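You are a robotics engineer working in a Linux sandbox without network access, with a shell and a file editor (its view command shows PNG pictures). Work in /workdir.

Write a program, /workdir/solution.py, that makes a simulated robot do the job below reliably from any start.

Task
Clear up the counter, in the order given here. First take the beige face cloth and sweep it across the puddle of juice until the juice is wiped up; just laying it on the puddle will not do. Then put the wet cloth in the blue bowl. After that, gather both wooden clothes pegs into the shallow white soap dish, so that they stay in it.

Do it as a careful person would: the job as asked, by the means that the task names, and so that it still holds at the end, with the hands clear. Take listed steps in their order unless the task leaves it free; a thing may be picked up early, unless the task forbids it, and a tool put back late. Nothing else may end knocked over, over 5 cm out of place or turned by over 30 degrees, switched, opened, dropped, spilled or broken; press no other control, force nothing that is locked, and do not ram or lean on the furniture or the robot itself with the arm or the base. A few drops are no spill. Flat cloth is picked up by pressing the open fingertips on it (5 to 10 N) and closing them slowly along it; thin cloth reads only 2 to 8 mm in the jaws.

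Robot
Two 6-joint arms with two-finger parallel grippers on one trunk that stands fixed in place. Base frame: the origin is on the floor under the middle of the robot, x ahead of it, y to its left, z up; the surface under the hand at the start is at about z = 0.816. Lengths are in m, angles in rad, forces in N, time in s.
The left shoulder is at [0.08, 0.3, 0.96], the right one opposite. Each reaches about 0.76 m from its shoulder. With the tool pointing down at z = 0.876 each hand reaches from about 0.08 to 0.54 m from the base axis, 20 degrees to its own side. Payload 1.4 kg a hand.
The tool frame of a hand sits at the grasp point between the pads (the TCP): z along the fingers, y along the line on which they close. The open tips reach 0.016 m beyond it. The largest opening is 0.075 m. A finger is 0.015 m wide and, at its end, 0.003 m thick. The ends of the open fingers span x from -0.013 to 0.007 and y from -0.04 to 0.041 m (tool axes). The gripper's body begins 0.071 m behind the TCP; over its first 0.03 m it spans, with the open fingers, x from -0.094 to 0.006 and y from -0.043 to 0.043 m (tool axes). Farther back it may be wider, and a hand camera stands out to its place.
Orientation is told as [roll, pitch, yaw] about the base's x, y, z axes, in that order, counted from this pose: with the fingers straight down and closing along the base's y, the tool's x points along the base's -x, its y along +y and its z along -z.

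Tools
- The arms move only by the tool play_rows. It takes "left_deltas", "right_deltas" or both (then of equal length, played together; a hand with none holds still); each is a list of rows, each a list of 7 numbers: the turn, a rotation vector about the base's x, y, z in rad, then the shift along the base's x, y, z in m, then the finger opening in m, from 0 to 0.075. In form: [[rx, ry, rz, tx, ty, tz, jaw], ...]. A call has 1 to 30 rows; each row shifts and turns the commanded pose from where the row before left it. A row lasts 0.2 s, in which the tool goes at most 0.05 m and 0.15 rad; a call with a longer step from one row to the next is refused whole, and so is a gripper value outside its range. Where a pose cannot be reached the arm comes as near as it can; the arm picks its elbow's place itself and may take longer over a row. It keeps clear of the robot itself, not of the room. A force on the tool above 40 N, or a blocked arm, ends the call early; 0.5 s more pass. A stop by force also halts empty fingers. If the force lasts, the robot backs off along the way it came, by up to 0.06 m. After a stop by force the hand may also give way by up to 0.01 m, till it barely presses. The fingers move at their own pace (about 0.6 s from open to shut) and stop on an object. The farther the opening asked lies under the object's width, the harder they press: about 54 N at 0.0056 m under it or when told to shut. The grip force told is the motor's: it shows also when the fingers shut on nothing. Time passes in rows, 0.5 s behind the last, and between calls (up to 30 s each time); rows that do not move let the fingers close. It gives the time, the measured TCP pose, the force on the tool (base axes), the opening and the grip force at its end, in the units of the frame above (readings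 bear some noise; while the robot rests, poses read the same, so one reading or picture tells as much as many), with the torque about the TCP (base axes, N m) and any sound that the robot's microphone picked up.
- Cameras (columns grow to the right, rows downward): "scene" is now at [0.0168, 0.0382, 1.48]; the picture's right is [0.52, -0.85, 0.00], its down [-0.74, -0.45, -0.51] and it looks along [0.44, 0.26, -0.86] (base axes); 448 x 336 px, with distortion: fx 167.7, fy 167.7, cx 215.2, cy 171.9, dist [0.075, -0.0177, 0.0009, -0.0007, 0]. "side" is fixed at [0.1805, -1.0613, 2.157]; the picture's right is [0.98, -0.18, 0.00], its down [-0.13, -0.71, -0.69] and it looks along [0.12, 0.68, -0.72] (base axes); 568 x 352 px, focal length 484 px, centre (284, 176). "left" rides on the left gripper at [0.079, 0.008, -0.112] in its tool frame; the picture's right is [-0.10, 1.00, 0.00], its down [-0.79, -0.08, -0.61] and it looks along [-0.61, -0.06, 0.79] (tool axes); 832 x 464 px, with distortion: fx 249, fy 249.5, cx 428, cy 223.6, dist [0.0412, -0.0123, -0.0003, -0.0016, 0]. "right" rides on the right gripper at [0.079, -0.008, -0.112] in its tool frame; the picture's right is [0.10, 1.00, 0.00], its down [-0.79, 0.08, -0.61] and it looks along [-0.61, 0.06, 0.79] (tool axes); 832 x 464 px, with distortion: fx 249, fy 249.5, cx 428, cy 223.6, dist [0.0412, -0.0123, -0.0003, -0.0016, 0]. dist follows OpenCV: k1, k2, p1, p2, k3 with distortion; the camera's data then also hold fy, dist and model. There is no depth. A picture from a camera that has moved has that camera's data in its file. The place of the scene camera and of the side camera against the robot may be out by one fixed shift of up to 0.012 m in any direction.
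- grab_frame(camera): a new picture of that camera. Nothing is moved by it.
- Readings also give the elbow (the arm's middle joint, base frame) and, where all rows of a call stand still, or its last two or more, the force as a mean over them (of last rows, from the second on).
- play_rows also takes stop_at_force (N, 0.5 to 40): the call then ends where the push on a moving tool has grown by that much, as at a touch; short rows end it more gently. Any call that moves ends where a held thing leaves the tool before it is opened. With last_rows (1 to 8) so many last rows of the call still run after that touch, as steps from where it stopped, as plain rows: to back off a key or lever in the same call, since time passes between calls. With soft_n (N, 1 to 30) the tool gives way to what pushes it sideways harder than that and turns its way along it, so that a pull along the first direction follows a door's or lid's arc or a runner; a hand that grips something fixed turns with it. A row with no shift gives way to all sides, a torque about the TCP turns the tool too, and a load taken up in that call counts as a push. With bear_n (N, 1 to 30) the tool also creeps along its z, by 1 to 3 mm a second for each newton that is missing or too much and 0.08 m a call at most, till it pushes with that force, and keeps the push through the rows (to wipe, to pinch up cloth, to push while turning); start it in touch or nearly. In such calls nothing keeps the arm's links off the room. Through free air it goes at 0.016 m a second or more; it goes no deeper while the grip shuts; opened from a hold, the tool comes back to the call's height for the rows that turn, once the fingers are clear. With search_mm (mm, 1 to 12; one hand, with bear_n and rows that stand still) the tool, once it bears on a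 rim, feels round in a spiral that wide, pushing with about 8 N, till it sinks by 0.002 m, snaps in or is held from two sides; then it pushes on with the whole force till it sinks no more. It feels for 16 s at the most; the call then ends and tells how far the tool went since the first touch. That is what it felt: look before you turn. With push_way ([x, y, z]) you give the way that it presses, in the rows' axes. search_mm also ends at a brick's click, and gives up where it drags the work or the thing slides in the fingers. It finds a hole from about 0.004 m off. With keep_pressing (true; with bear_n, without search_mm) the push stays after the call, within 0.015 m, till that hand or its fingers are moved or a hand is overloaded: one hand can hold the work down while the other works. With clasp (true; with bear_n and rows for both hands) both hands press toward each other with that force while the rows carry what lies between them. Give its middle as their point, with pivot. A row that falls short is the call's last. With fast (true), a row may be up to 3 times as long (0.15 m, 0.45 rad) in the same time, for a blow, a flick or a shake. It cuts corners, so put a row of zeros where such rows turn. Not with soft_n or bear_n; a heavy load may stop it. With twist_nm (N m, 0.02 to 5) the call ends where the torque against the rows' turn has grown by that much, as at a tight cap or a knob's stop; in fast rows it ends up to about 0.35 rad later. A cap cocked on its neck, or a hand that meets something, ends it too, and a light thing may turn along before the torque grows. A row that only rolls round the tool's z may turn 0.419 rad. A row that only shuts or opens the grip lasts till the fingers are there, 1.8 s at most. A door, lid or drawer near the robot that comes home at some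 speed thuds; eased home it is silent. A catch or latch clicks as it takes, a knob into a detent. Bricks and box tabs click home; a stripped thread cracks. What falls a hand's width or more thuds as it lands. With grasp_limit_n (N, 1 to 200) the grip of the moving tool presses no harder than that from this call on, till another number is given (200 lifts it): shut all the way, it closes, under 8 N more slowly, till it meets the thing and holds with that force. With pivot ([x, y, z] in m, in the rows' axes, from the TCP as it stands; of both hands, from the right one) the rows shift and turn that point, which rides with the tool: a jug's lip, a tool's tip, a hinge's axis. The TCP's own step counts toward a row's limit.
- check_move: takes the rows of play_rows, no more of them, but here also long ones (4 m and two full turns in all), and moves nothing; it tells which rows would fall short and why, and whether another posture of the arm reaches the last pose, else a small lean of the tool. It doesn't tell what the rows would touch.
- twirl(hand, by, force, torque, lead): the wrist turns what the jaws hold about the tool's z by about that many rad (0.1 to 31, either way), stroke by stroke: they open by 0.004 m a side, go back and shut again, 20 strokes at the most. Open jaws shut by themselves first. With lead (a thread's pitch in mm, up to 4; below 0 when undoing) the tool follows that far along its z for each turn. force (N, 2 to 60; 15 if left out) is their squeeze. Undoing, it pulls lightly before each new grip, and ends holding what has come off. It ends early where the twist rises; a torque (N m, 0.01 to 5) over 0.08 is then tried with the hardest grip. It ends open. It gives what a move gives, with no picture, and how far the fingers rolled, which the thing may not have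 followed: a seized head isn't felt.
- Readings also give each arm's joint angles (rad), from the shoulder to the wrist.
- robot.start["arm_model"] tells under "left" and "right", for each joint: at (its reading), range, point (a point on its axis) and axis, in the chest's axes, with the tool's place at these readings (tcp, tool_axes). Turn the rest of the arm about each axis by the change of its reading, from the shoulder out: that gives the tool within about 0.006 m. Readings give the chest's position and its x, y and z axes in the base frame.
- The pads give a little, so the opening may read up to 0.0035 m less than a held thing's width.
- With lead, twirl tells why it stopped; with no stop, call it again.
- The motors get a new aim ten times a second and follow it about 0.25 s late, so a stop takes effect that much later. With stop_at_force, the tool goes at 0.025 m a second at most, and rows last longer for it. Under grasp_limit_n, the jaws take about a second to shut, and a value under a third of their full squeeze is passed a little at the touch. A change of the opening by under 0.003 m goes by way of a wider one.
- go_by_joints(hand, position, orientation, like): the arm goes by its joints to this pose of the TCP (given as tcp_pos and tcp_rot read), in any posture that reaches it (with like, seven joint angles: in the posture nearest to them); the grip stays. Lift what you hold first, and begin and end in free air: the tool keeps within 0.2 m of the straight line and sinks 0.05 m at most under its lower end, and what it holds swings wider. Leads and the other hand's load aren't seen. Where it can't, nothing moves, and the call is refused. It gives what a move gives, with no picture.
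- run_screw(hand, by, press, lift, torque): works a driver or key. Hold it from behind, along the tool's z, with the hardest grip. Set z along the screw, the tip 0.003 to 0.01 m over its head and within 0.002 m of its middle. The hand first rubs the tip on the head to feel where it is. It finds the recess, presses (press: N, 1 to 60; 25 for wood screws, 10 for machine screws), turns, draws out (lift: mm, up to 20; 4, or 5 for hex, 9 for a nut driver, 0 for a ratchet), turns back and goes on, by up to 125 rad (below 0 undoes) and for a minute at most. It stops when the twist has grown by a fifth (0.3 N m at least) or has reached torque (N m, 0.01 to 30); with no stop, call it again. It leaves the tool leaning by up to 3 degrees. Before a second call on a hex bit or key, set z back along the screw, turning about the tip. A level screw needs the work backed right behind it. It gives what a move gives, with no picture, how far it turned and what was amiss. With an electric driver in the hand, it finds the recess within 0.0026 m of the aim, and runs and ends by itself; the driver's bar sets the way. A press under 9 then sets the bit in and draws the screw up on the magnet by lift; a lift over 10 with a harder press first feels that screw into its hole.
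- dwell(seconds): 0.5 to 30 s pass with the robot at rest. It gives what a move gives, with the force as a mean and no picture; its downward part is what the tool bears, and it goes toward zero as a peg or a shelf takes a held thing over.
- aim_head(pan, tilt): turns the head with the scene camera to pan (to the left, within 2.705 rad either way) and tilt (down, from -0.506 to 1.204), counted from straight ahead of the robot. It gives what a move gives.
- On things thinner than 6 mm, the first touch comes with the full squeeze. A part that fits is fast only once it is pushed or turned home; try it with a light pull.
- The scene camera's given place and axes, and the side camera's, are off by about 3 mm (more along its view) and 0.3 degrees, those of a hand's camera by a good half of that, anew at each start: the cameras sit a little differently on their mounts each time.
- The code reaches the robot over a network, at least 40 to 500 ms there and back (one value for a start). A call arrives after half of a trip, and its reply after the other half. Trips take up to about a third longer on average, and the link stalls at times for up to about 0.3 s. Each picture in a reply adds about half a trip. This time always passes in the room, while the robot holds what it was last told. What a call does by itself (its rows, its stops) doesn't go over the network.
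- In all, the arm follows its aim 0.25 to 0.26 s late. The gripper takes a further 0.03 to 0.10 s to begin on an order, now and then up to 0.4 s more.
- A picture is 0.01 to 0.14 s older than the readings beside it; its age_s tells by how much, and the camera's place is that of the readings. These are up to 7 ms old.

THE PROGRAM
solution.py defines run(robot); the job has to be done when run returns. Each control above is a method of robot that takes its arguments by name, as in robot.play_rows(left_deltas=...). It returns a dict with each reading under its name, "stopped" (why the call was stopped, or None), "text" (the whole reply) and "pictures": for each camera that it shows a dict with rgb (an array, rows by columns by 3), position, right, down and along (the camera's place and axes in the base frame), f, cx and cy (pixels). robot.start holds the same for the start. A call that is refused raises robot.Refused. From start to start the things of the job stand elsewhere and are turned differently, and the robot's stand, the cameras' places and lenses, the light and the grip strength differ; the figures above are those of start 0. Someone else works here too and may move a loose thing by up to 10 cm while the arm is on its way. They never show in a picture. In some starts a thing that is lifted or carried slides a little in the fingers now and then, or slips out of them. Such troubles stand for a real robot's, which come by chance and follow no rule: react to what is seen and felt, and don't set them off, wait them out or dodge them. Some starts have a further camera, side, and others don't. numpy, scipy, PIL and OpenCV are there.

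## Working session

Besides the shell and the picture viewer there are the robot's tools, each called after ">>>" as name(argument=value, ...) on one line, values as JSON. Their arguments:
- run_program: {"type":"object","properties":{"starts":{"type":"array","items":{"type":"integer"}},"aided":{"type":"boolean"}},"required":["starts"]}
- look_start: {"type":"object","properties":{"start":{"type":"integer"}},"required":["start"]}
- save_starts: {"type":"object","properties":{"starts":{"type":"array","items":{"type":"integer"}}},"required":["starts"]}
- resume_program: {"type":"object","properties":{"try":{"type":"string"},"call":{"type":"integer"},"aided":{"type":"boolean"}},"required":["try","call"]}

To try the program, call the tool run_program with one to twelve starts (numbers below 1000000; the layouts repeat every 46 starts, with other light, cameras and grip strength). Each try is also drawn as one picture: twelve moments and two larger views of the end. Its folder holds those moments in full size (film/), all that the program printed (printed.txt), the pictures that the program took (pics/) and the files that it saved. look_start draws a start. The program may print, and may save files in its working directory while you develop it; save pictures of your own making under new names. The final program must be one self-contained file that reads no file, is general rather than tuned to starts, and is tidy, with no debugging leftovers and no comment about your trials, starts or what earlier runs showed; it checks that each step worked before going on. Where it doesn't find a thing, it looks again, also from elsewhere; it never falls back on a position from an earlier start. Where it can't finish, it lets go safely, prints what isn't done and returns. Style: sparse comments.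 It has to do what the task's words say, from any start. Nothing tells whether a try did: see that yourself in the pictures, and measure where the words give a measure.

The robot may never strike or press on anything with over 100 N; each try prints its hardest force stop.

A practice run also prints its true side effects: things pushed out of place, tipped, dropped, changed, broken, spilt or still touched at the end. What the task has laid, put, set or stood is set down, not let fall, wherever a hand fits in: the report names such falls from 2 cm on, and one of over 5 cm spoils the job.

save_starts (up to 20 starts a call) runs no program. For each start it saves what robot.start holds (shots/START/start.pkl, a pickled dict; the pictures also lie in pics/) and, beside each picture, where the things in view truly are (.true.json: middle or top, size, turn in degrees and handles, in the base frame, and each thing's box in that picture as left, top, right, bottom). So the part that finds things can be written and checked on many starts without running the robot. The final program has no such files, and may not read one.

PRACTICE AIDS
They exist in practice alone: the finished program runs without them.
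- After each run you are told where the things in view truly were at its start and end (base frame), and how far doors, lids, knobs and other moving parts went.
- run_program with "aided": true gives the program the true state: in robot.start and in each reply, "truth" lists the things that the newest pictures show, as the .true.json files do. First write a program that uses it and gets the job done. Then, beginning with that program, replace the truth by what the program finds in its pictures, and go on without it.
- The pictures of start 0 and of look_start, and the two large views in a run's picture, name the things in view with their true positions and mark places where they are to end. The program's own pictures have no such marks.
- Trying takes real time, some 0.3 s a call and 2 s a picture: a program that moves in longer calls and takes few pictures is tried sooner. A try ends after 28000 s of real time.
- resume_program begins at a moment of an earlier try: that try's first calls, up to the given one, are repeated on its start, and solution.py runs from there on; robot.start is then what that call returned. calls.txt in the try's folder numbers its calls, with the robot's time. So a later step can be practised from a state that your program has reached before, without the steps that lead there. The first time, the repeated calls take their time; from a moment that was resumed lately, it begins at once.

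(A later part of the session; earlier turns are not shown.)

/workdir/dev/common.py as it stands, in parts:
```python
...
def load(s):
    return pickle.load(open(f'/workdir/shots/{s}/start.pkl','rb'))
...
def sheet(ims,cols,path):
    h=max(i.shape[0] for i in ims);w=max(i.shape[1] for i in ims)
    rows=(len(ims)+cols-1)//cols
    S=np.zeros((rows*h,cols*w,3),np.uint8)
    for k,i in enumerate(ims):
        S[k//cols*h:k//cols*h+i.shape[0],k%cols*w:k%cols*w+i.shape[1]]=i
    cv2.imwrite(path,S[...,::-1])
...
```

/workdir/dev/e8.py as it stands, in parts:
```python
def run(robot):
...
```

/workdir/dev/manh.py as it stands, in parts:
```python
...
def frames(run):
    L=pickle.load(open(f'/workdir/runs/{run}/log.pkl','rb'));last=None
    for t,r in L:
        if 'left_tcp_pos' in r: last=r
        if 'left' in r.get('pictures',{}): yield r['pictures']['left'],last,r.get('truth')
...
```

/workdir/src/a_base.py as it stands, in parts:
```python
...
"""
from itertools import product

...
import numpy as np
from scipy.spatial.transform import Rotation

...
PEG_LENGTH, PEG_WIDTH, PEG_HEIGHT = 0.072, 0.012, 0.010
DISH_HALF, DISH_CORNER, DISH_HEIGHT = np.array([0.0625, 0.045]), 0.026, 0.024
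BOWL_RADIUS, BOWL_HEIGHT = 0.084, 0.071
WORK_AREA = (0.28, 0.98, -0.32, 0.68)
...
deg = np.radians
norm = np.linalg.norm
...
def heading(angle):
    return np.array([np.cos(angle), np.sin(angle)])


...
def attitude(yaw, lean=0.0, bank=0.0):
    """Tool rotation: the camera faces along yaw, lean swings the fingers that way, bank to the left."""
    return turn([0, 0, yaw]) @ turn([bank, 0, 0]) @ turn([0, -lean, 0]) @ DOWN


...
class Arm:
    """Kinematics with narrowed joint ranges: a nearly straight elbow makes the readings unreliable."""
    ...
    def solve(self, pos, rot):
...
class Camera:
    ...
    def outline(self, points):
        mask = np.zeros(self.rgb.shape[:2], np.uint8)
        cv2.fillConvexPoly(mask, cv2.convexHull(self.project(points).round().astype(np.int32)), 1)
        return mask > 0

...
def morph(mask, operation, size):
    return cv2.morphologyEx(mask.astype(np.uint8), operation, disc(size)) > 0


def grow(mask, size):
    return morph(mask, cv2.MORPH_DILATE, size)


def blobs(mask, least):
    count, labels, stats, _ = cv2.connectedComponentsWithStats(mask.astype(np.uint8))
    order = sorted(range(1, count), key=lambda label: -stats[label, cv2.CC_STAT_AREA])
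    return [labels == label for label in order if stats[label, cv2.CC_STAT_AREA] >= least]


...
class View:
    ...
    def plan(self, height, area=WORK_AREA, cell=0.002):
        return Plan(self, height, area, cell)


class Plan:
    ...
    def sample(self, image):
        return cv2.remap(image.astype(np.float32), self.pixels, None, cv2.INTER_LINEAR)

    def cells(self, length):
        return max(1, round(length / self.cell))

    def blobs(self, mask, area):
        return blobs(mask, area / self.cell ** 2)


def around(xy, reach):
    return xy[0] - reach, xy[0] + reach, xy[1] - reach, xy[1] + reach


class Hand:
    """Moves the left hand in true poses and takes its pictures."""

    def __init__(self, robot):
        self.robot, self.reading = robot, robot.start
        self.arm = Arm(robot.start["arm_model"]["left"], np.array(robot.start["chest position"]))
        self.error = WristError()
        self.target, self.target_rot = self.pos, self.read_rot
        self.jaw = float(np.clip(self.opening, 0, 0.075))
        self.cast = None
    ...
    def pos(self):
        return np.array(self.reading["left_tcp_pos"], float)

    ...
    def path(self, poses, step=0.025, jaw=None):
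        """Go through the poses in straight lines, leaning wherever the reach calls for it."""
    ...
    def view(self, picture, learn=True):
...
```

>>> run_program(starts=[47,49,50,53,58,61,62,70,78,84,85,87], aided=true)

```text
start 47: the program ran to its end; ended at 17 s after 13 calls; force stops 0; side effects: none; picture: runs/012_start47/film.png
truly, at the start (base frame, m): face cloth middle [0.715, 0.278, 0.82]; small plastic bowl middle [0.52, 0.0, 0.852], turned -90.0 degrees; clothes peg middle [0.388, 0.258, 0.821], turned -134.0 degrees; soap dish middle [0.496, 0.372, 0.828], turned -92.0 degrees; clothes peg middle [0.388, 0.013, 0.821], turned 23.0 degrees; top towel drawer middle [0.543, 0.194, 0.657], slid to 0.0 (shut 0.0, open 0.4); nail brush middle [0.68, 0.08, 0.833], turned -5.0 degrees; sponge middle [0.68, -0.03, 0.832]; left cupboard door middle [0.359, -0.291, 0.443], turned to 0.0 degrees (shut 0.0, open 95.0)
truly, at the end (base frame, m): face cloth middle [0.715, 0.278, 0.82]; small plastic bowl middle [0.52, 0.0, 0.852], turned -90.0 degrees; clothes peg middle [0.388, 0.258, 0.821], turned -134.0 degrees; soap dish middle [0.496, 0.372, 0.828], turned -92.0 degrees; clothes peg middle [0.388, 0.013, 0.821], turned 23.0 degrees; nail brush middle [0.68, 0.08, 0.833], turned -5.0 degrees; sponge middle [0.68, -0.03, 0.832]; top towel drawer middle [0.543, 0.194, 0.657], slid to 0.0 (shut 0.0, open 0.4); left cupboard door middle [0.359, -0.291, 0.443], turned to 0.0 degrees (shut 0.0, open 95.0)
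truly, parts that move: top towel drawer slides from 0 (shut) to 400 (open) mm: 0 at the start, 0 to 0 on the way, 0 at the end; left cupboard door turns from 0 (shut) to 95 (open) degrees: 0 at the start, 0 to 0 on the way, 0 at the end

start 49: the program ran to its end; ended at 21 s after 13 calls; force stops 0; side effects: none; picture: runs/012_start49/film.png
truly, at the start (base frame, m): face cloth middle [0.765, 0.278, 0.82]; small plastic bowl middle [0.564, -0.082, 0.852], turned -84.0 degrees; clothes peg middle [0.411, 0.193, 0.821], turned -115.0 degrees; soap dish middle [0.481, 0.396, 0.828], turned 115.0 degrees; clothes peg middle [0.43, -0.006, 0.821], turned 116.0 degrees; top towel drawer middle [0.593, 0.194, 0.657], slid to 0.0 (shut 0.0, open 0.4); nail brush middle [0.73, 0.08, 0.833], turned -5.0 degrees; sponge middle [0.73, -0.03, 0.832]; left cupboard door middle [0.409, -0.291, 0.443], turned to 0.0 degrees (shut 0.0, open 95.0)
truly, at the end (base frame, m): face cloth middle [0.765, 0.278, 0.82]; small plastic bowl middle [0.564, -0.082, 0.852], turned -84.0 degrees; clothes peg middle [0.411, 0.193, 0.821], turned -115.0 degrees; soap dish middle [0.481, 0.396, 0.828], turned 115.0 degrees; clothes peg middle [0.43, -0.006, 0.821], turned 116.0 degrees; nail brush middle [0.73, 0.08, 0.833], turned -5.0 degrees; sponge middle [0.73, -0.03, 0.832]; left cupboard door middle [0.409, -0.291, 0.443], turned to 0.0 degrees (shut 0.0, open 95.0)
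truly, parts that move: top towel drawer slides from 0 (shut) to 400 (open) mm: 0 at the start, 0 to 0 on the way, 0 at the end; left cupboard door turns from 0 (shut) to 95 (open) degrees: 0 at the start, 0 to 0 on the way, 0 at the end

start 50: the program ran to its end; ended at 22 s after 13 calls; force stops 0; side effects: none; picture: runs/012_start50/film.png
truly, at the start (base frame, m): face cloth middle [0.715, 0.278, 0.82]; small plastic bowl middle [0.519, 0.01, 0.852], turned 179.0 degrees; clothes peg middle [0.42, 0.303, 0.821], turned 99.0 degrees; soap dish middle [0.524, 0.421, 0.828], turned 178.0 degrees; clothes peg middle [0.39, -0.021, 0.821], turned -55.0 degrees; top towel drawer middle [0.543, 0.194, 0.657], slid to 0.0 (shut 0.0, open 0.4); nail brush middle [0.68, 0.08, 0.833], turned -5.0 degrees; sponge middle [0.68, -0.03, 0.832]; left cupboard door middle [0.359, -0.291, 0.443], turned to 0.0 degrees (shut 0.0, open 95.0)
truly, at the end (base frame, m): face cloth middle [0.715, 0.278, 0.82]; small plastic bowl middle [0.519, 0.01, 0.852], turned 179.0 degrees; clothes peg middle [0.42, 0.303, 0.821], turned 99.0 degrees; soap dish middle [0.524, 0.421, 0.828], turned 178.0 degrees; clothes peg middle [0.39, -0.021, 0.821], turned -55.0 degrees; nail brush middle [0.68, 0.08, 0.833], turned -5.0 degrees; sponge middle [0.68, -0.03, 0.832]; top towel drawer middle [0.543, 0.194, 0.657], slid to 0.0 (shut 0.0, open 0.4); left cupboard door middle [0.359, -0.291, 0.443], turned to 0.0 degrees (shut 0.0, open 95.0)
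truly, parts that move: top towel drawer slides from 0 (shut) to 400 (open) mm: 0 at the start, 0 to 0 on the way, 0 at the end; left cupboard door turns from 0 (shut) to 95 (open) degrees: 0 at the start, 0 to 0 on the way, 0 at the end

start 53: the program ran to its end; ended at 15 s after 13 calls; force stops 0; side effects: none; picture: runs/012_start53/film.png
truly, at the start (base frame, m): face cloth middle [0.765, 0.328, 0.82]; small plastic bowl middle [0.519, -0.015, 0.852], turned -67.0 degrees; clothes peg middle [0.457, 0.227, 0.821], turned 88.0 degrees; soap dish middle [0.563, 0.373, 0.828], turned -152.0 degrees; clothes peg middle [0.548, 0.16, 0.821], turned -18.0 degrees; top towel drawer middle [0.593, 0.244, 0.657], slid to 0.0 (shut 0.0, open 0.4); nail brush middle [0.73, 0.13, 0.833], turned -5.0 degrees; sponge middle [0.73, 0.02, 0.832]; left cupboard door middle [0.409, -0.241, 0.443], turned to 0.0 degrees (shut 0.0, open 95.0)
truly, at the end (base frame, m): face cloth middle [0.765, 0.328, 0.82]; small plastic bowl middle [0.519, -0.015, 0.852], turned -67.0 degrees; clothes peg middle [0.457, 0.227, 0.821], turned 88.0 degrees; soap dish middle [0.563, 0.373, 0.828], turned -152.0 degrees; clothes peg middle [0.548, 0.16, 0.821], turned -18.0 degrees; sponge middle [0.73, 0.02, 0.832]; nail brush middle [0.73, 0.13, 0.833], turned -5.0 degrees; left cupboard door middle [0.409, -0.241, 0.443], turned to 0.0 degrees (shut 0.0, open 95.0)
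truly, parts that move: top towel drawer slides from 0 (shut) to 400 (open) mm: 0 at the start, 0 to 0 on the way, 0 at the end; left cupboard door turns from 0 (shut) to 95 (open) degrees: 0 at the start, 0 to 0 on the way, 0 at the end

start 58: the program ran to its end; ended at 18 s after 13 calls; force stops 0; side effects: none; picture: runs/012_start58/film.png
truly, at the start (base frame, m): face cloth middle [0.715, 0.378, 0.82]; small plastic bowl middle [0.452, 0.013, 0.852], turned -71.0 degrees; clothes peg middle [0.379, 0.379, 0.821], turned 21.0 degrees; soap dish middle [0.455, 0.513, 0.828], turned 73.0 degrees; clothes peg middle [0.452, 0.168, 0.821], turned -53.0 degrees; top towel drawer middle [0.543, 0.294, 0.657], slid to 0.0 (shut 0.0, open 0.4); nail brush middle [0.68, 0.18, 0.833], turned -5.0 degrees; sponge middle [0.68, 0.07, 0.832]
truly, at the end (base frame, m): face cloth middle [0.715, 0.378, 0.82]; small plastic bowl middle [0.452, 0.013, 0.852], turned -71.0 degrees; clothes peg middle [0.379, 0.379, 0.821], turned 21.0 degrees; soap dish middle [0.455, 0.513, 0.828], turned 73.0 degrees; clothes peg middle [0.452, 0.168, 0.821], turned -53.0 degrees; sponge middle [0.68, 0.07, 0.832]; nail brush middle [0.68, 0.18, 0.833], turned -5.0 degrees
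truly, parts that move: top towel drawer slides from 0 (shut) to 400 (open) mm: 0 at the start, 0 to 0 on the way, 0 at the end

start 61: the program ran to its end; ended at 19 s after 13 calls; force stops 0; side effects: none; picture: runs/012_start61/film.png
truly, at the start (base frame, m): face cloth middle [0.715, 0.278, 0.82]; small plastic bowl middle [0.475, -0.107, 0.852], turned -40.0 degrees; clothes peg middle [0.396, 0.281, 0.821], turned -171.0 degrees; soap dish middle [0.427, 0.414, 0.828], turned 34.0 degrees; clothes peg middle [0.34, 0.139, 0.821], turned -76.0 degrees; top towel drawer middle [0.543, 0.194, 0.657], slid to 0.0 (shut 0.0, open 0.4); nail brush middle [0.68, 0.08, 0.833], turned -5.0 degrees; sponge middle [0.68, -0.03, 0.832]; left cupboard door middle [0.359, -0.291, 0.443], turned to 0.0 degrees (shut 0.0, open 95.0)
truly, at the end (base frame, m): face cloth middle [0.715, 0.278, 0.82]; small plastic bowl middle [0.475, -0.107, 0.852], turned -40.0 degrees; clothes peg middle [0.396, 0.281, 0.821], turned -171.0 degrees; soap dish middle [0.427, 0.414, 0.828], turned 34.0 degrees; clothes peg middle [0.34, 0.139, 0.821], turned -76.0 degrees; nail brush middle [0.68, 0.08, 0.833], turned -5.0 degrees; sponge middle [0.68, -0.03, 0.832]; top towel drawer middle [0.543, 0.194, 0.657], slid to 0.0 (shut 0.0, open 0.4); left cupboard door middle [0.359, -0.291, 0.443], turned to 0.0 degrees (shut 0.0, open 95.0)
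truly, parts that move: top towel drawer slides from 0 (shut) to 400 (open) mm: 0 at the start, 0 to 0 on the way, 0 at the end; left cupboard door turns from 0 (shut) to 95 (open) degrees: 0 at the start, 0 to 0 on the way, 0 at the end

start 62: the program ran to its end; ended at 17 s after 13 calls; force stops 0; side effects: none; picture: runs/012_start62/film.png
truly, at the start (base frame, m): face cloth middle [0.765, 0.328, 0.82]; small plastic bowl middle [0.512, -0.037, 0.852], turned 57.0 degrees; clothes peg middle [0.39, 0.35, 0.821], turned -99.0 degrees; soap dish middle [0.502, 0.44, 0.828], turned -96.0 degrees; clothes peg middle [0.533, 0.136, 0.821], turned -19.0 degrees; top towel drawer middle [0.593, 0.244, 0.657], slid to 0.0 (shut 0.0, open 0.4); nail brush middle [0.73, 0.13, 0.833], turned -5.0 degrees; sponge middle [0.73, 0.02, 0.832]; left cupboard door middle [0.409, -0.241, 0.443], turned to 0.0 degrees (shut 0.0, open 95.0)
truly, at the end (base frame, m): face cloth middle [0.765, 0.328, 0.82]; small plastic bowl middle [0.512, -0.037, 0.852], turned 57.0 degrees; clothes peg middle [0.39, 0.35, 0.821], turned -99.0 degrees; soap dish middle [0.502, 0.44, 0.828], turned -96.0 degrees; clothes peg middle [0.533, 0.136, 0.821], turned -19.0 degrees; sponge middle [0.73, 0.02, 0.832]; nail brush middle [0.73, 0.13, 0.833], turned -5.0 degrees; left cupboard door middle [0.409, -0.241, 0.443], turned to 0.0 degrees (shut 0.0, open 95.0)
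truly, parts that move: top towel drawer slides from 0 (shut) to 400 (open) mm: 0 at the start, 0 to 0 on the way, 0 at the end; left cupboard door turns from 0 (shut) to 95 (open) degrees: 0 at the start, 0 to 0 on the way, 0 at the end

start 70: the program ran to its end; ended at 18 s after 13 calls; force stops 0; side effects: none; picture: runs/012_start70/film.png
truly, at the start (base frame, m): face cloth middle [0.765, 0.328, 0.82]; small plastic bowl middle [0.56, 0.033, 0.852], turned 77.0 degrees; clothes peg middle [0.468, 0.274, 0.821], turned 102.0 degrees; soap dish middle [0.562, 0.418, 0.828], turned 94.0 degrees; clothes peg middle [0.397, 0.139, 0.821], turned -82.0 degrees; top towel drawer middle [0.593, 0.244, 0.657], slid to 0.0 (shut 0.0, open 0.4); nail brush middle [0.73, 0.13, 0.833], turned -5.0 degrees; sponge middle [0.73, 0.02, 0.832]; left cupboard door middle [0.409, -0.241, 0.443], turned to 0.0 degrees (shut 0.0, open 95.0)
truly, at the end (base frame, m): face cloth middle [0.765, 0.328, 0.82]; small plastic bowl middle [0.56, 0.033, 0.852], turned 77.0 degrees; clothes peg middle [0.468, 0.274, 0.821], turned 102.0 degrees; soap dish middle [0.562, 0.418, 0.828], turned 94.0 degrees; clothes peg middle [0.397, 0.139, 0.821], turned -82.0 degrees; sponge middle [0.73, 0.02, 0.832]; nail brush middle [0.73, 0.13, 0.833], turned -5.0 degrees; left cupboard door middle [0.409, -0.241, 0.443], turned to 0.0 degrees (shut 0.0, open 95.0)
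truly, parts that move: top towel drawer slides from 0 (shut) to 400 (open) mm: 0 at the start, 0 to 0 on the way, 0 at the end; left cupboard door turns from 0 (shut) to 95 (open) degrees: 0 at the start, 0 to 0 on the way, 0 at the end

start 78: the program ran to its end; ended at 17 s after 13 calls; force stops 0; side effects: none; picture: runs/012_start78/film.png
truly, at the start (base frame, m): face cloth middle [0.765, 0.278, 0.82]; small plastic bowl middle [0.532, -0.075, 0.852], turned 35.0 degrees; clothes peg middle [0.46, 0.244, 0.821], turned 27.0 degrees; soap dish middle [0.449, 0.373, 0.828], turned -143.0 degrees; clothes peg middle [0.453, 0.145, 0.821], turned -100.0 degrees; top towel drawer middle [0.593, 0.194, 0.657], slid to 0.0 (shut 0.0, open 0.4); nail brush middle [0.73, 0.08, 0.833], turned -5.0 degrees; sponge middle [0.73, -0.03, 0.832]; left cupboard door middle [0.409, -0.291, 0.443], turned to 0.0 degrees (shut 0.0, open 95.0)
truly, at the end (base frame, m): face cloth middle [0.765, 0.278, 0.82]; small plastic bowl middle [0.532, -0.075, 0.852], turned 35.0 degrees; clothes peg middle [0.46, 0.244, 0.821], turned 27.0 degrees; soap dish middle [0.449, 0.373, 0.828], turned -143.0 degrees; clothes peg middle [0.453, 0.145, 0.821], turned -100.0 degrees; nail brush middle [0.73, 0.08, 0.833], turned -5.0 degrees; sponge middle [0.73, -0.03, 0.832]; left cupboard door middle [0.409, -0.291, 0.443], turned to 0.0 degrees (shut 0.0, open 95.0)
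truly, parts that move: top towel drawer slides from 0 (shut) to 400 (open) mm: 0 at the start, 0 to 0 on the way, 0 at the end; left cupboard door turns from 0 (shut) to 95 (open) degrees: 0 at the start, 0 to 0 on the way, 0 at the end

start 84: the program ran to its end; ended at 17 s after 13 calls; force stops 0; side effects: none; picture: runs/012_start84/film.png
truly, at the start (base frame, m): face cloth middle [0.715, 0.278, 0.82]; small plastic bowl middle [0.488, -0.117, 0.852], turned -94.0 degrees; clothes peg middle [0.394, 0.277, 0.821], turned 134.0 degrees; soap dish middle [0.473, 0.416, 0.828], turned 88.0 degrees; clothes peg middle [0.412, 0.07, 0.821], turned 44.0 degrees; top towel drawer middle [0.543, 0.194, 0.657], slid to 0.0 (shut 0.0, open 0.4); nail brush middle [0.68, 0.08, 0.833], turned -5.0 degrees; sponge middle [0.68, -0.03, 0.832]; left cupboard door middle [0.359, -0.291, 0.443], turned to 0.0 degrees (shut 0.0, open 95.0)
truly, at the end (base frame, m): face cloth middle [0.715, 0.278, 0.82]; small plastic bowl middle [0.488, -0.117, 0.852], turned -94.0 degrees; clothes peg middle [0.394, 0.277, 0.821], turned 134.0 degrees; soap dish middle [0.473, 0.416, 0.828], turned 88.0 degrees; clothes peg middle [0.412, 0.07, 0.821], turned 44.0 degrees; nail brush middle [0.68, 0.08, 0.833], turned -5.0 degrees; sponge middle [0.68, -0.03, 0.832]; top towel drawer middle [0.543, 0.194, 0.657], slid to 0.0 (shut 0.0, open 0.4); left cupboard door middle [0.359, -0.291, 0.443], turned to 0.0 degrees (shut 0.0, open 95.0)
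truly, parts that move: top towel drawer slides from 0 (shut) to 400 (open) mm: 0 at the start, 0 to 0 on the way, 0 at the end; left cupboard door turns from 0 (shut) to 95 (open) degrees: 0 at the start, 0 to 0 on the way, 0 at the end

start 85: the program ran to its end; ended at 16 s after 13 calls; force stops 0; side effects: none; picture: runs/012_start85/film.png
truly, at the start (base frame, m): face cloth middle [0.765, 0.278, 0.82]; small plastic bowl middle [0.553, -0.044, 0.852], turned 88.0 degrees; clothes peg middle [0.431, 0.184, 0.821], turned -173.0 degrees; soap dish middle [0.493, 0.36, 0.828], turned -38.0 degrees; clothes peg middle [0.399, 0.049, 0.821], turned 88.0 degrees; top towel drawer middle [0.593, 0.194, 0.657], slid to 0.0 (shut 0.0, open 0.4); nail brush middle [0.73, 0.08, 0.833], turned -5.0 degrees; sponge middle [0.73, -0.03, 0.832]; left cupboard door middle [0.409, -0.291, 0.443], turned to 0.0 degrees (shut 0.0, open 95.0)
truly, at the end (base frame, m): face cloth middle [0.765, 0.278, 0.82]; small plastic bowl middle [0.553, -0.044, 0.852], turned 88.0 degrees; clothes peg middle [0.431, 0.184, 0.821], turned -173.0 degrees; soap dish middle [0.493, 0.36, 0.828], turned -38.0 degrees; clothes peg middle [0.399, 0.049, 0.821], turned 88.0 degrees; nail brush middle [0.73, 0.08, 0.833], turned -5.0 degrees; sponge middle [0.73, -0.03, 0.832]; left cupboard door middle [0.409, -0.291, 0.443], turned to 0.0 degrees (shut 0.0, open 95.0)
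truly, parts that move: top towel drawer slides from 0 (shut) to 400 (open) mm: 0 at the start, 0 to 0 on the way, 0 at the end; left cupboard door turns from 0 (shut) to 95 (open) degrees: 0 at the start, 0 to 0 on the way, 0 at the end

start 87: the program ran to its end; ended at 15 s after 13 calls; force stops 0; side effects: none; picture: runs/012_start87/film.png
truly, at the start (base frame, m): face cloth middle [0.765, 0.328, 0.82]; small plastic bowl middle [0.502, 0.013, 0.852], turned 99.0 degrees; clothes peg middle [0.557, 0.327, 0.821], turned 157.0 degrees; soap dish middle [0.425, 0.37, 0.828], turned 84.0 degrees; clothes peg middle [0.421, 0.201, 0.821], turned -161.0 degrees; top towel drawer middle [0.593, 0.244, 0.657], slid to 0.0 (shut 0.0, open 0.4); nail brush middle [0.73, 0.13, 0.833], turned -5.0 degrees; sponge middle [0.73, 0.02, 0.832]; left cupboard door middle [0.409, -0.241, 0.443], turned to 0.0 degrees (shut 0.0, open 95.0)
truly, at the end (base frame, m): face cloth middle [0.765, 0.328, 0.82]; small plastic bowl middle [0.502, 0.013, 0.852], turned 99.0 degrees; clothes peg middle [0.557, 0.327, 0.821], turned 157.0 degrees; soap dish middle [0.425, 0.37, 0.828], turned 84.0 degrees; clothes peg middle [0.421, 0.201, 0.821], turned -161.0 degrees; sponge middle [0.73, 0.02, 0.832]; nail brush middle [0.73, 0.13, 0.833], turned -5.0 degrees; left cupboard door middle [0.409, -0.241, 0.443], turned to 0.0 degrees (shut 0.0, open 95.0)
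truly, parts that move: top towel drawer slides from 0 (shut) to 400 (open) mm: 0 at the start, 0 to 0 on the way, 0 at the end; left cupboard door turns from 0 (shut) to 95 (open) degrees: 0 at the start, 0 to 0 on the way, 0 at the end
```

```bash
cd /workdir && cat > dev/rp.py <<'E'
import pickle,glob,sys,os
from common import sheet,truth as truth0
for f in sorted(glob.glob('/workdir/src/[a-c]_*.py')): exec(compile(open(f).read(),f,'exec'))
np.set_printoptions(precision=3,suppress=True,linewidth=200)
class Fake:
    pass
def pic(p):
    p=dict(p)
    if 'rgb' not in p: p['rgb']=cv2.imdecode(np.frombuffer(p['png'],np.uint8),1)
    return p
def log(run): return pickle.load(open(glob.glob(f'/workdir/runs/{run}/log.pkl')[0],'rb'))
def views(run,upto=None):
    """list of (call index, View, hand state)"""
    L=log(run);r=Fake();r.start=L[0][2];h=Hand(r);out=[]
    for i,(n,k,rep) in enumerate(L[:upto]):
        if 'left_tcp_pos' in rep: h.reading=rep
        if 'left' in rep.get('pictures',{}):
            v=h.view(pic(rep['pictures']['left']))
            if len(out)==1: h.cast=v.cast
            v.pos,v.rot,v.call,v.opening=h.pos,h.rot,i,h.opening
            out.append(v)
    return out
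def runs(prefix): return sorted((os.path.basename(d) for d in glob.glob(f'/workdir/runs/{prefix}*')),key=lambda s:(s[:3],int(s.split('start')[1])))
def cached(prefix):
    f=f'/tmp/views_{prefix}.pkl'
    if not os.path.exists(f): pickle.dump({r:views(r) for r in runs(prefix)},open(f,'wb'))
    return pickle.load(open(f,'rb'))
def T(run): return truth0(int(run.split('start')[1])%46)
def rgbplan(v,plan): 
    im=plan.sample(v.camera.rgb).astype(np.uint8);im[~plan.seen]//=3;return np.ascontiguousarray(im)
def px(plan,xy): return (int(round((xy[1]-plan.ys[0])/plan.cell)),int(round((xy[0]-plan.xs[0])/plan.cell)))
def up(im,text=''):
    im=np.ascontiguousarray(im[::-1,::-1]);cv2.putText(im,text,(3,14),0,.45,(255,255,0),1);return im
E
cd dev && python3 - <<'E'
from rp import *
V=cached('012')
ims=[]
for r,vs in V.items():
    p=vs[1].plan(0);ims.append(up(rgbplan(vs[1],p),r))
sheet(ims,4,'a.png')
E
```

```text
(no output)
```

View /workdir/dev/a.png

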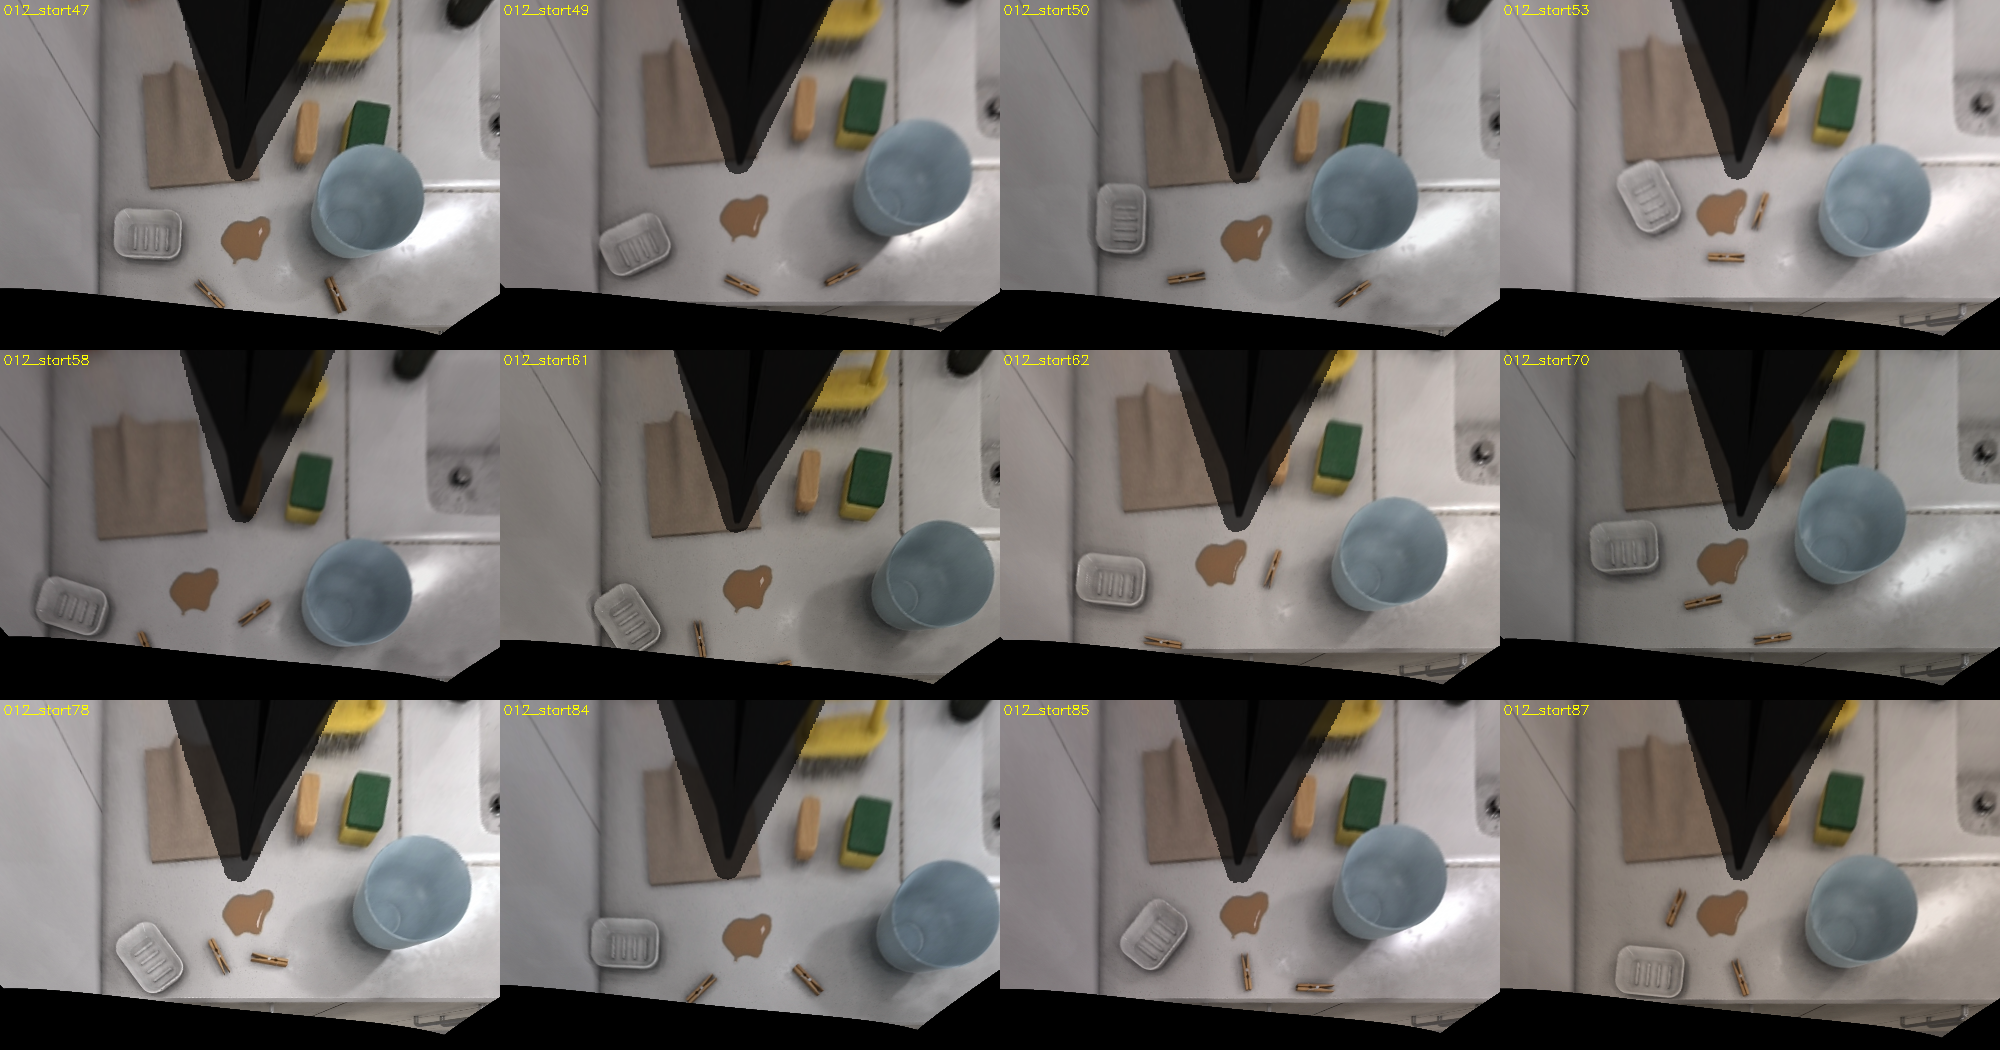

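```bash
cd /workdir && cat > src/b_find.py <<'E'


Peg = namedtuple("Peg", "xy angle")
Dish = namedtuple("Dish", "xy angle score")
Bowl = namedtuple("Bowl", "xy score")


def dish_distance(offset, angle):
    """Signed distance from the dish's rim, negative inside."""
    local = np.stack([offset @ heading(angle), offset @ heading(angle + np.pi / 2)], -1)
    excess = np.abs(local) - DISH_HALF + DISH_CORNER
    return norm(np.maximum(excess, 0), axis=-1) + np.minimum(excess.max(-1), 0) - DISH_CORNER


def kernel_grid(reach, cell):
    steps = np.arange(-round(reach / cell), round(reach / cell) + 1) * cell
    return np.dstack(np.meshgrid(steps, steps, indexing="ij"))


def match(image, kernel):
    return cv2.filter2D(image.astype(np.float32), -1, kernel.astype(np.float32), borderType=cv2.BORDER_CONSTANT)


def peak(plan, score):
    index = np.unravel_index(np.argmax(score), score.shape)
    return plan.xy[index], float(score[index])


def tinted(plan, least):
    """Where the plan is brown or orange, as cloth, juice and wood are."""
    return plan.seen & (plan.warm > least) & (plan.yellow < 0.06 + 0.1 * plan.warm)


def find_dish(view, area=WORK_AREA):
    plan = view.plan(DISH_HEIGHT, area)
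    smooth = cv2.GaussianBlur(plan.light, (0, 0), 0.7)
    slope = np.gradient(smooth, axis=0) + 1j * np.gradient(smooth, axis=1)
    usable = ~grow(~plan.seen | (plan.warm > 0.12) | (plan.warm < -0.12), 5)
    edges = usable * slope ** 2 / (np.abs(slope) ** 2 + 0.02 ** 2)
    offsets, best = kernel_grid(0.08, plan.cell), Dish(None, 0, 0)
    for angle in deg(np.arange(0, 180, 4)):
        distance = dish_distance(offsets, angle)
        normal = np.gradient(distance, axis=0) + 1j * np.gradient(distance, axis=1)
        band = np.exp(-0.5 * ((distance + 0.002) / 0.002) ** 2)
        kernel = band / band.sum() * np.exp(2j * np.angle(normal))
        xy, score = peak(plan, match(edges.real, kernel.real) + match(edges.imag, kernel.imag))
        best = max(best, Dish(xy, angle, score), key=lambda dish: dish.score)
    return best if best.score > 0.0 else None


def find_bowl(view, area=WORK_AREA):
    plan = view.plan(BOWL_HEIGHT, area)
    blue = morph(plan.seen & (plan.warm < -0.11), cv2.MORPH_OPEN, 3)
    other = plan.seen & ~blue & (plan.warm < 0.1)
    beyond = norm(kernel_grid(BOWL_RADIUS + 0.01, plan.cell), axis=2) - BOWL_RADIUS
    inner, outer = np.abs(beyond + 0.004) <= 0.004, np.abs(beyond - 0.004) < 0.004
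    xy, score = peak(plan, match(blue * 1.0 - other, inner / inner.sum()) - match(blue, outer / outer.sum()))
    return Bowl(xy, score) if score > 0.0 else None


def find_pegs(view, area=WORK_AREA):
    plan = view.plan(PEG_HEIGHT / 2, area, 0.001)
    wood = morph(tinted(plan, 0.28), cv2.MORPH_CLOSE, 9)
    wood &= ~grow(morph(wood, cv2.MORPH_OPEN, 33), 5)
    pegs = []
    for blob in plan.blobs(wood, 4e-4):
        points = plan.xy[blob]
        across, along = np.linalg.eigh(np.cov(points.T))[1].T
        low, high = np.percentile(points @ np.c_[along, across], [0.5, 99.5], axis=0)
        length, width = high - low
        if abs(length - PEG_LENGTH) < 0.014 and width < 0.03 and plan.seen[grow(blob, 5)].all():
            middle = along * (low[0] + high[0]) / 2 + across * (points @ across).mean()
            pegs.append(Peg(middle, np.arctan2(along[1], along[0])))
            if DEBUG is not None: DEBUG.append((*middle,length,width,np.median(plan.warm[blob]),np.median(plan.yellow[blob]),np.std(plan.light[blob])))
    return pegs


def find_puddle(view):
    """Points that cover the roundest patch of juice colour."""
    plan = view.plan(0)
    juice = morph(tinted(plan, 0.33), cv2.MORPH_CLOSE, 5)
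    for blob in plan.blobs(morph(juice, cv2.MORPH_OPEN, plan.cells(0.024)), 0.002):
        narrow, wide = np.sqrt(np.linalg.eigvalsh(np.cov(plan.xy[blob].T)))
        if DEBUG is not None: DEBUG.append((*plan.xy[blob].mean(0),narrow,wide,np.median(plan.warm[blob]),np.median(plan.yellow[blob]),np.std(plan.light[blob])))
        if narrow > 0.016 and wide < 1.9 * narrow and plan.seen[grow(blob, 5)].all():
            return plan.xy[juice & grow(blob, 7)]
    return None


def find_wall(view):
    """The y of the shaded line where the counter meets the wall on the left."""
    plan = view.plan(0, (0.4, 0.65, 0.3, 0.75))
    dip = cv2.GaussianBlur(plan.light, (0, 0), 8) - cv2.GaussianBlur(plan.light, (0, 0), 1.5)
    profile = np.median(np.where(grow(~plan.seen, 21), 0, dip), axis=0)
    if DEBUG is not None: DEBUG.append((profile.max(),))
    return plan.ys[np.argmax(profile)] if profile.max() > 0.015 else None

DEBUG=None
E
sed -i 's/^from itertools import product/from collections import namedtuple\nfrom itertools import product/' src/a_base.py
cd dev && cat > t1.py <<'E'
from rp import *
import rp,time
V=cached('012')
for r,vs in V.items():
    t=T(r);d=t['soap dish'][0];b=np.array(t['small plastic bowl'][0]['centre'][:2]);c=np.array(t['face cloth'][0]['centre'][:2])
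    out=[r[9:]]
    for k in (1,3,4):
        D=find_dish(vs[k]);out.append('D%s %3d %.2f'%(((D.xy-d['centre'][:2])*1e3).round(),(np.degrees(D.angle)-d['yaw']+90)%180-90,D.score))
    for k in (1,2,5):
        B=find_bowl(vs[k]);out.append('B%s %.2f'%(((B.xy-b)*1e3).round(),B.score) if B else 'B-')
    for k in (1,2):
        rp.DEBUG=[];w=find_wall(vs[k]);out.append('W%s %.3f'%(None if w is None else round((w-c[1]-.2)*1e3),rp.DEBUG[0][0]))
    print(' '.join(out))
for r,vs in V.items():
    t=T(r);out=[r[9:]]
    for k in (1,2,3,5):
        rp.DEBUG=[]
        for P,dbg in zip(find_pegs(vs[k]),rp.DEBUG):
            tp=min(t['clothes peg'],key=lambda q:norm(P.xy-q['centre'][:2]));e=(P.xy-tp['centre'][:2])*1e3
            out.append('%d:%s%3d'%(k,e.round(),(np.degrees(P.angle)-tp['yaw']+90)%180-90)+(str(np.array(dbg[2:]).round(2)) if k==1 or norm(e)>15 else ''))
    print(' '.join(out))
for r,vs in V.items():
    rp.DEBUG=[];p=find_puddle(vs[1]);c=np.array(T(r)['face cloth'][0]['centre'][:2])
    print(r[9:],None if p is None else p.mean(0)-c,*[np.array(x) for x in rp.DEBUG])
E
python3 t1.py
```

```text
47 D[0. 2.]  -4 0.77 D[-2.  4.]  -4 0.76 D[0. 4.]   0 0.74 B[ 0. -2.] 0.61 B[2. 0.] 0.41 B[-2. -2.] 0.63 W2 0.188 WNone 0.000
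49 D[-5.  2.]   1 0.79 D[-5.  4.]   1 0.78 D[-5.  2.]   1 0.74 B[-6.  6.] 0.64 B[-10.  12.] 0.40 B[-4.  4.] 0.52 W0 0.175 WNone 0.000
50 D[2. 3.]  -2 0.78 D[0. 7.]   2 0.81 D[0. 7.]   2 0.73 B[ 1. -2.] 0.60 B[ 5. -2.] 0.40 B[-3. -4.] 0.58 W2 0.172 WNone 0.000
53 D[ 1. -1.]   0 0.72 D[1. 1.]   0 0.73 D[ 1. -1.]   0 0.66 B[1. 1.] 0.68 B[3. 1.] 0.45 B[ 3. -1.] 0.70 W-2 0.181 WNone 0.000
58 D[-1.  3.]  -1 0.82 D[1. 1.]  -1 0.71 D[1. 1.]  -5 0.69 B[-4.  5.] 0.74 B[-2.  7.] 0.32 B[-4.  7.] 0.84 W2 0.139 WNone 0.000
61 D[ 3. -2.]  -2 0.69 D[-1.  4.]  -2 0.77 D[-1.  6.]  -2 0.66 B[ 3. -7.] 0.70 B[ 7. -7.] 0.22 B[  3. -17.] 0.59 W-4 0.185 WNone 0.000
62 D[2. 4.]   0 0.79 D[0. 6.]   0 0.76 D[0. 6.]  -4 0.72 B[ 2. -3.] 0.67 B[ 4. -1.] 0.37 B[ 6. -9.] 0.50 W2 0.228 WNone 0.000
70 D[6. 0.]   2 0.75 D[2. 4.]   2 0.74 D[2. 6.]  -2 0.74 B[ 4. -7.] 0.55 B[ 8. -7.] 0.52 B[ 0. -7.] 0.43 W0 0.196 WNone 0.000
78 D[ 3. -3.]  -1 0.78 D[ 3. -1.]  -1 0.75 D[ 3. -1.]  -1 0.68 B[ 2. -3.] 0.70 B[2. 1.] 0.36 B[ 0. -1.] 0.61 W-4 0.192 WNone 0.000
84 D[7. 0.]   0 0.78 D[3. 4.]   0 0.70 D[3. 4.]  -4 0.70 B[ 6. -7.] 0.67 B[ 8. -5.] 0.22 B[  8. -11.] 0.61 W0 0.163 WNone 0.000
85 D[1. 2.]  -2 0.77 D[-1.  2.]   2 0.67 D[1. 4.]   2 0.70 B[-1.  6.] 0.61 B[-3. 10.] 0.43 B[1. 6.] 0.52 W0 0.190 WNone 0.000
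87 D[1. 0.]   0 0.77 D[-1.  4.]  -4 0.66 D[1. 6.]   0 0.68 B[ 2. -5.] 0.67 B[ 4. -1.] 0.40 B[-4. -5.] 0.65 W0 0.190 WNone 0.000
47 1:[-0. -2.]  0[0.07 0.02 0.49 0.04 0.32] 3:[-1.  1.]  0 3:[-2.  2.]  0
49 1:[-5.  2.]  0[0.07 0.01 0.48 0.04 0.23] 1:[-5.  5.]  0[0.07 0.01 0.43 0.02 0.23] 3:[-5.  0.]  0 3:[-5.  3.]  0 5:[-3.  5.]  0
50 1:[1. 2.]  0[0.07 0.02 0.48 0.03 0.28] 1:[ 1. -4.]  0[0.07 0.01 0.41 0.02 0.31] 3:[-2.  6.]  0
53 1:[4. 0.]  0[0.07 0.02 0.45 0.04 0.2 ] 1:[10. -3.] -1[0.06 0.01 0.39 0.02 0.18] 2:[ 6. -2.] -1 3:[ 4. -2.]  0 3:[ 3. -0.]  0 5:[ 6. -2.]  0
58 1:[-1.  1.]  0[0.07 0.01 0.46 0.03 0.23] 3:[ 2. -1.]  0 3:[ 3. -6.]  0
61 3:[-1.  4.]  0 3:[-0.  3.]  0
62 1:[1. 1.]  0[0.07 0.01 0.49 0.04 0.25] 1:[ 8. -3.]  0[0.06 0.01 0.38 0.03 0.23] 3:[1. 2.]  0 3:[-1.  2.]  0 5:[ 6. -4.]  0
70 1:[ 4. -1.]  0[0.07 0.02 0.47 0.03 0.28] 1:[ 3. -5.]  0[0.07 0.01 0.49 0.03 0.27] 3:[1. 3.]  0 3:[ 48. -32.] -6[0.06 0.02 0.37 0.01 0.08]
78 1:[ 3. -4.]  0[0.07 0.02 0.53 0.05 0.26] 1:[ 5. -2.]  0[0.07 0.01 0.41 0.03 0.24] 3:[ 4. -5.]  0
84 1:[ 5. -4.]  0[0.07 0.02 0.47 0.03 0.27] 3:[3. 1.]  0 3:[1. 3.]  0
85 1:[2. 3.]  0[0.07 0.02 0.48 0.03 0.26] 1:[-1.  2.]  0[0.07 0.01 0.45 0.03 0.22] 3:[ 1. -1.]  0 3:[ 2. -1.]  0
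87 1:[ 1. -1.]  0[0.07 0.02 0.45 0.03 0.15] 1:[-1. -3.]  0[0.07 0.01 0.45 0.03 0.22] 3:[-1.  1.]  0
47 [-0.215 -0.091] [0.5   0.187 0.018 0.024 0.517 0.019 0.055]
49 [-0.22  -0.088] [0.545 0.19  0.017 0.024 0.501 0.01  0.053]
50 [-0.214 -0.091] [0.5   0.188 0.019 0.024 0.492 0.011 0.055]
53 [-0.211 -0.092] [0.554 0.236 0.017 0.025 0.49  0.01  0.02 ]
58 [-0.217 -0.088] [0.499 0.29  0.017 0.024 0.514 0.021 0.018]
61 [-0.212 -0.095] [0.503 0.183 0.018 0.024 0.526 0.016 0.059]
62 [-0.212 -0.091] [0.553 0.238 0.018 0.025 0.485 0.016 0.02 ]
70 [-0.21  -0.094] [0.555 0.235 0.018 0.026 0.497 0.012 0.022]
78 [-0.212 -0.095] [0.553 0.183 0.018 0.025 0.485 0.013 0.059]
84 [-0.209 -0.094] [0.506 0.184 0.018 0.024 0.511 0.012 0.059]
85 [-0.214 -0.089] [0.552 0.19  0.018 0.024 0.522 0.015 0.055]
87 [-0.214 -0.093] [0.552 0.235 0.018 0.025 0.491 0.013 0.02 ]
```

```bash
cd /workdir && python3 - <<'E'
s=open('src/b_find.py').read()
s=s.replace("return best if best.score > 0.0 else None","return best if best.score > 0.52 else None")
s=s.replace("return Bowl(xy, score) if score > 0.0 else None","return Bowl(xy, score) if score > 0.3 else None")
s=s.replace("tinted(plan, 0.28), cv2.MORPH_CLOSE, 9","tinted(plan, 0.24), cv2.MORPH_CLOSE, 9")
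s=s.replace("        if abs(length - PEG_LENGTH) < 0.014 and width < 0.03 and plan.seen[grow(blob, 5)].all():\n","        shaped = abs(length - PEG_LENGTH) < 0.014 and width < 0.03\n        if shaped and np.std(plan.light[blob]) > 0.11 and plan.seen[grow(blob, 5)].all():\n")
s=s.replace("narrow > 0.016 and wide < 1.9 * narrow","narrow > 0.013 and wide < 2 * narrow").replace("profile.max() > 0.015","profile.max() > 0.07")
s='\n'.join(l for l in s.split('\n') if 'DEBUG' not in l).rstrip()+'\n'
s+='''

def peg_distance(points, peg):
    offset = points - peg.xy
    along = np.clip(offset @ heading(peg.angle), -PEG_LENGTH / 2, PEG_LENGTH / 2)
    return norm(offset - along[..., None] * heading(peg.angle), axis=-1) - PEG_WIDTH / 2


def find_cloth(view, height=0.003, area=WORK_AREA):
    """The plan and, in it, the largest broad patch of beige."""
    plan = view.plan(height, area)
    beige = tinted(plan, 0.12) & (plan.light < np.percentile(plan.light[plan.seen], 80) - 0.12)
    for blob in plan.blobs(morph(morph(beige, cv2.MORPH_CLOSE, 3), cv2.MORPH_OPEN, plan.cells(0.03)), 0.003):
        if np.percentile(plan.warm[blob], 40) < 0.42:
            return Cloth(plan, blob)
    return None


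def find_juice(view, puddle, pegs, held):
    """Points near the puddle's place that still show juice, and the share of that place in sight."""
    middle = puddle.mean(0)
    plan = view.plan(0, around(middle, 0.2))
    gap = cKDTree(puddle).query(plan.xy)[0]
    clear = plan.seen & ~grow(plan.sample(held) > 0, 5)
    counter = np.median(plan.warm[clear & (gap < 0.08)])
    juice = clear & tinted(plan, counter + 0.09) & (gap < 0.07)
    for peg in pegs:
        juice &= peg_distance(plan.xy, peg) > 0.012
    return plan.xy[morph(juice, cv2.MORPH_OPEN, 3)], clear[gap < 0.015].mean()


def find_held(view, pos):
    """The pixels of what hangs from the fingertips."""
    beige = morph((view.layers[..., 1] > 0.1) & ~view.hidden, cv2.MORPH_OPEN, 5)
    tips = view.camera.outline(pos + 0.02 * np.r_[np.eye(3), -np.eye(3)])
    return np.any([blob for blob in blobs(beige, 300) if blob[tips].any()] + [np.zeros_like(tips)], axis=0)


def find_clutter(view):
    """Points of the counter that coloured or dark things cover."""
    plan = view.plan(0, cell=0.005)
    odd = (np.abs(plan.warm) > 0.3) | (np.abs(plan.yellow) > 0.12)
    return plan.xy[morph(odd & plan.seen, cv2.MORPH_OPEN, plan.cells(0.025))]
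'''
s=s.replace('Bowl = namedtuple("Bowl", "xy score")','Bowl = namedtuple("Bowl", "xy score")\nCloth = namedtuple("Cloth", "plan mask")')
open('src/b_find.py','w').write(s)
s=open('src/a_base.py').read()
s=s.replace("from scipy.spatial.transform","from scipy.spatial import cKDTree\nfrom scipy.spatial.transform")
open('src/a_base.py','w').write(s)
E
cd dev && cat > t2.py <<'E'
from rp import *
V=cached('012');ims=[]
for r,vs in V.items():
    t=T(r);d=t['soap dish'][0];b=np.array(t['small plastic bowl'][0]['centre'][:2])
    out=[r[9:]]
    for k in range(6):
        D=find_dish(vs[k]);B=find_bowl(vs[k])
        out.append(('D%d:%.2f'%(norm(D.xy-d['centre'][:2])*1e3,D.score) if D else '-')+('/B%d:%.2f'%(norm(B.xy-b)*1e3,B.score) if B else '/-')+'/%d'%len(find_pegs(vs[k])))
    print(' '.join(out))
    v=vs[2];C=find_cloth(v);im=rgbplan(v,C.plan);im[C.mask&~morph(C.mask,cv2.MORPH_ERODE,3)]=(255,0,0)
    for q in find_clutter(v): cv2.circle(im,px(C.plan,q),0,(0,0,255))
    ims.append(up(im,r)[:260])
sheet(ims[:8],4,'a.png')
s=pickle.load(open('../shots/6/start.pkl','rb'));A=Arm(s['arm_model']['left'],np.array(s['chest position']))
for p in ((.31,.22,1.04),(.30,.2,1.02),(.39,.2,1.08),(.48,.34,1.03),(.49,.36,1.09),(.52,0,1.13)):
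    print(p,[l for l in range(0,70,2) if A.solve(np.array(p),attitude(0,deg(l))) is not None][:1])
E
python3 t2.py
```

```text
47 -/B10:0.52/2 D2:0.77/B1:0.61/1 -/B2:0.41/0 D4:0.76/B4:0.60/2 D4:0.74/-/0 -/B2:0.63/0
49 -/B3:0.42/2 D5:0.79/B8:0.64/2 -/B15:0.40/0 D6:0.78/B9:0.62/2 D5:0.74/-/1 -/B5:0.52/1
50 -/B20:0.47/1 D3:0.78/B2:0.60/2 -/B5:0.40/0 D7:0.81/B10:0.50/1 D7:0.73/-/0 -/B4:0.58/0
53 -/B1:0.59/0 D1:0.72/B1:0.68/2 D3:0.57/B3:0.45/1 D1:0.73/B3:0.48/2 D1:0.66/-/1 -/B3:0.70/1
58 D7:0.73/B6:0.40/1 D3:0.82/B6:0.74/1 -/B7:0.32/0 D1:0.71/B3:0.35/2 D1:0.69/-/1 -/B8:0.84/0
61 -/-/2 D3:0.69/B7:0.70/0 -/-/0 D4:0.77/B19:0.39/2 D6:0.66/-/1 -/B17:0.59/0
62 -/B0:0.30/1 D4:0.79/B3:0.67/2 -/B4:0.37/0 D6:0.76/B8:0.41/2 D6:0.72/-/1 -/B10:0.50/1
70 -/B1:0.49/1 D6:0.75/B8:0.55/2 D7:0.60/B10:0.52/0 D4:0.74/B3:0.64/1 D6:0.74/-/0 -/B6:0.43/0
78 D3:0.55/B13:0.35/1 D4:0.78/B3:0.70/2 -/B2:0.36/0 D3:0.75/B6:0.64/1 D3:0.68/-/2 -/B0:0.61/0
84 -/-/1 D7:0.78/B9:0.67/1 -/-/0 D5:0.70/B7:0.33/2 D5:0.70/-/0 -/B13:0.61/0
85 -/B12:0.45/1 D2:0.77/B6:0.61/2 -/B10:0.43/0 D2:0.67/B1:0.66/2 D4:0.70/B3:0.31/0 -/B6:0.52/0
87 D5:0.61/B2:0.61/0 D1:0.77/B5:0.67/2 -/B4:0.40/0 D4:0.66/B1:0.64/1 D6:0.68/B3:0.40/1 -/B6:0.65/0
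(0.31, 0.22, 1.04) [6]
(0.3, 0.2, 1.02) [0]
(0.39, 0.2, 1.08) [18]
(0.48, 0.34, 1.03) [14]
(0.49, 0.36, 1.09) [28]
(0.52, 0, 1.13) [60]
```

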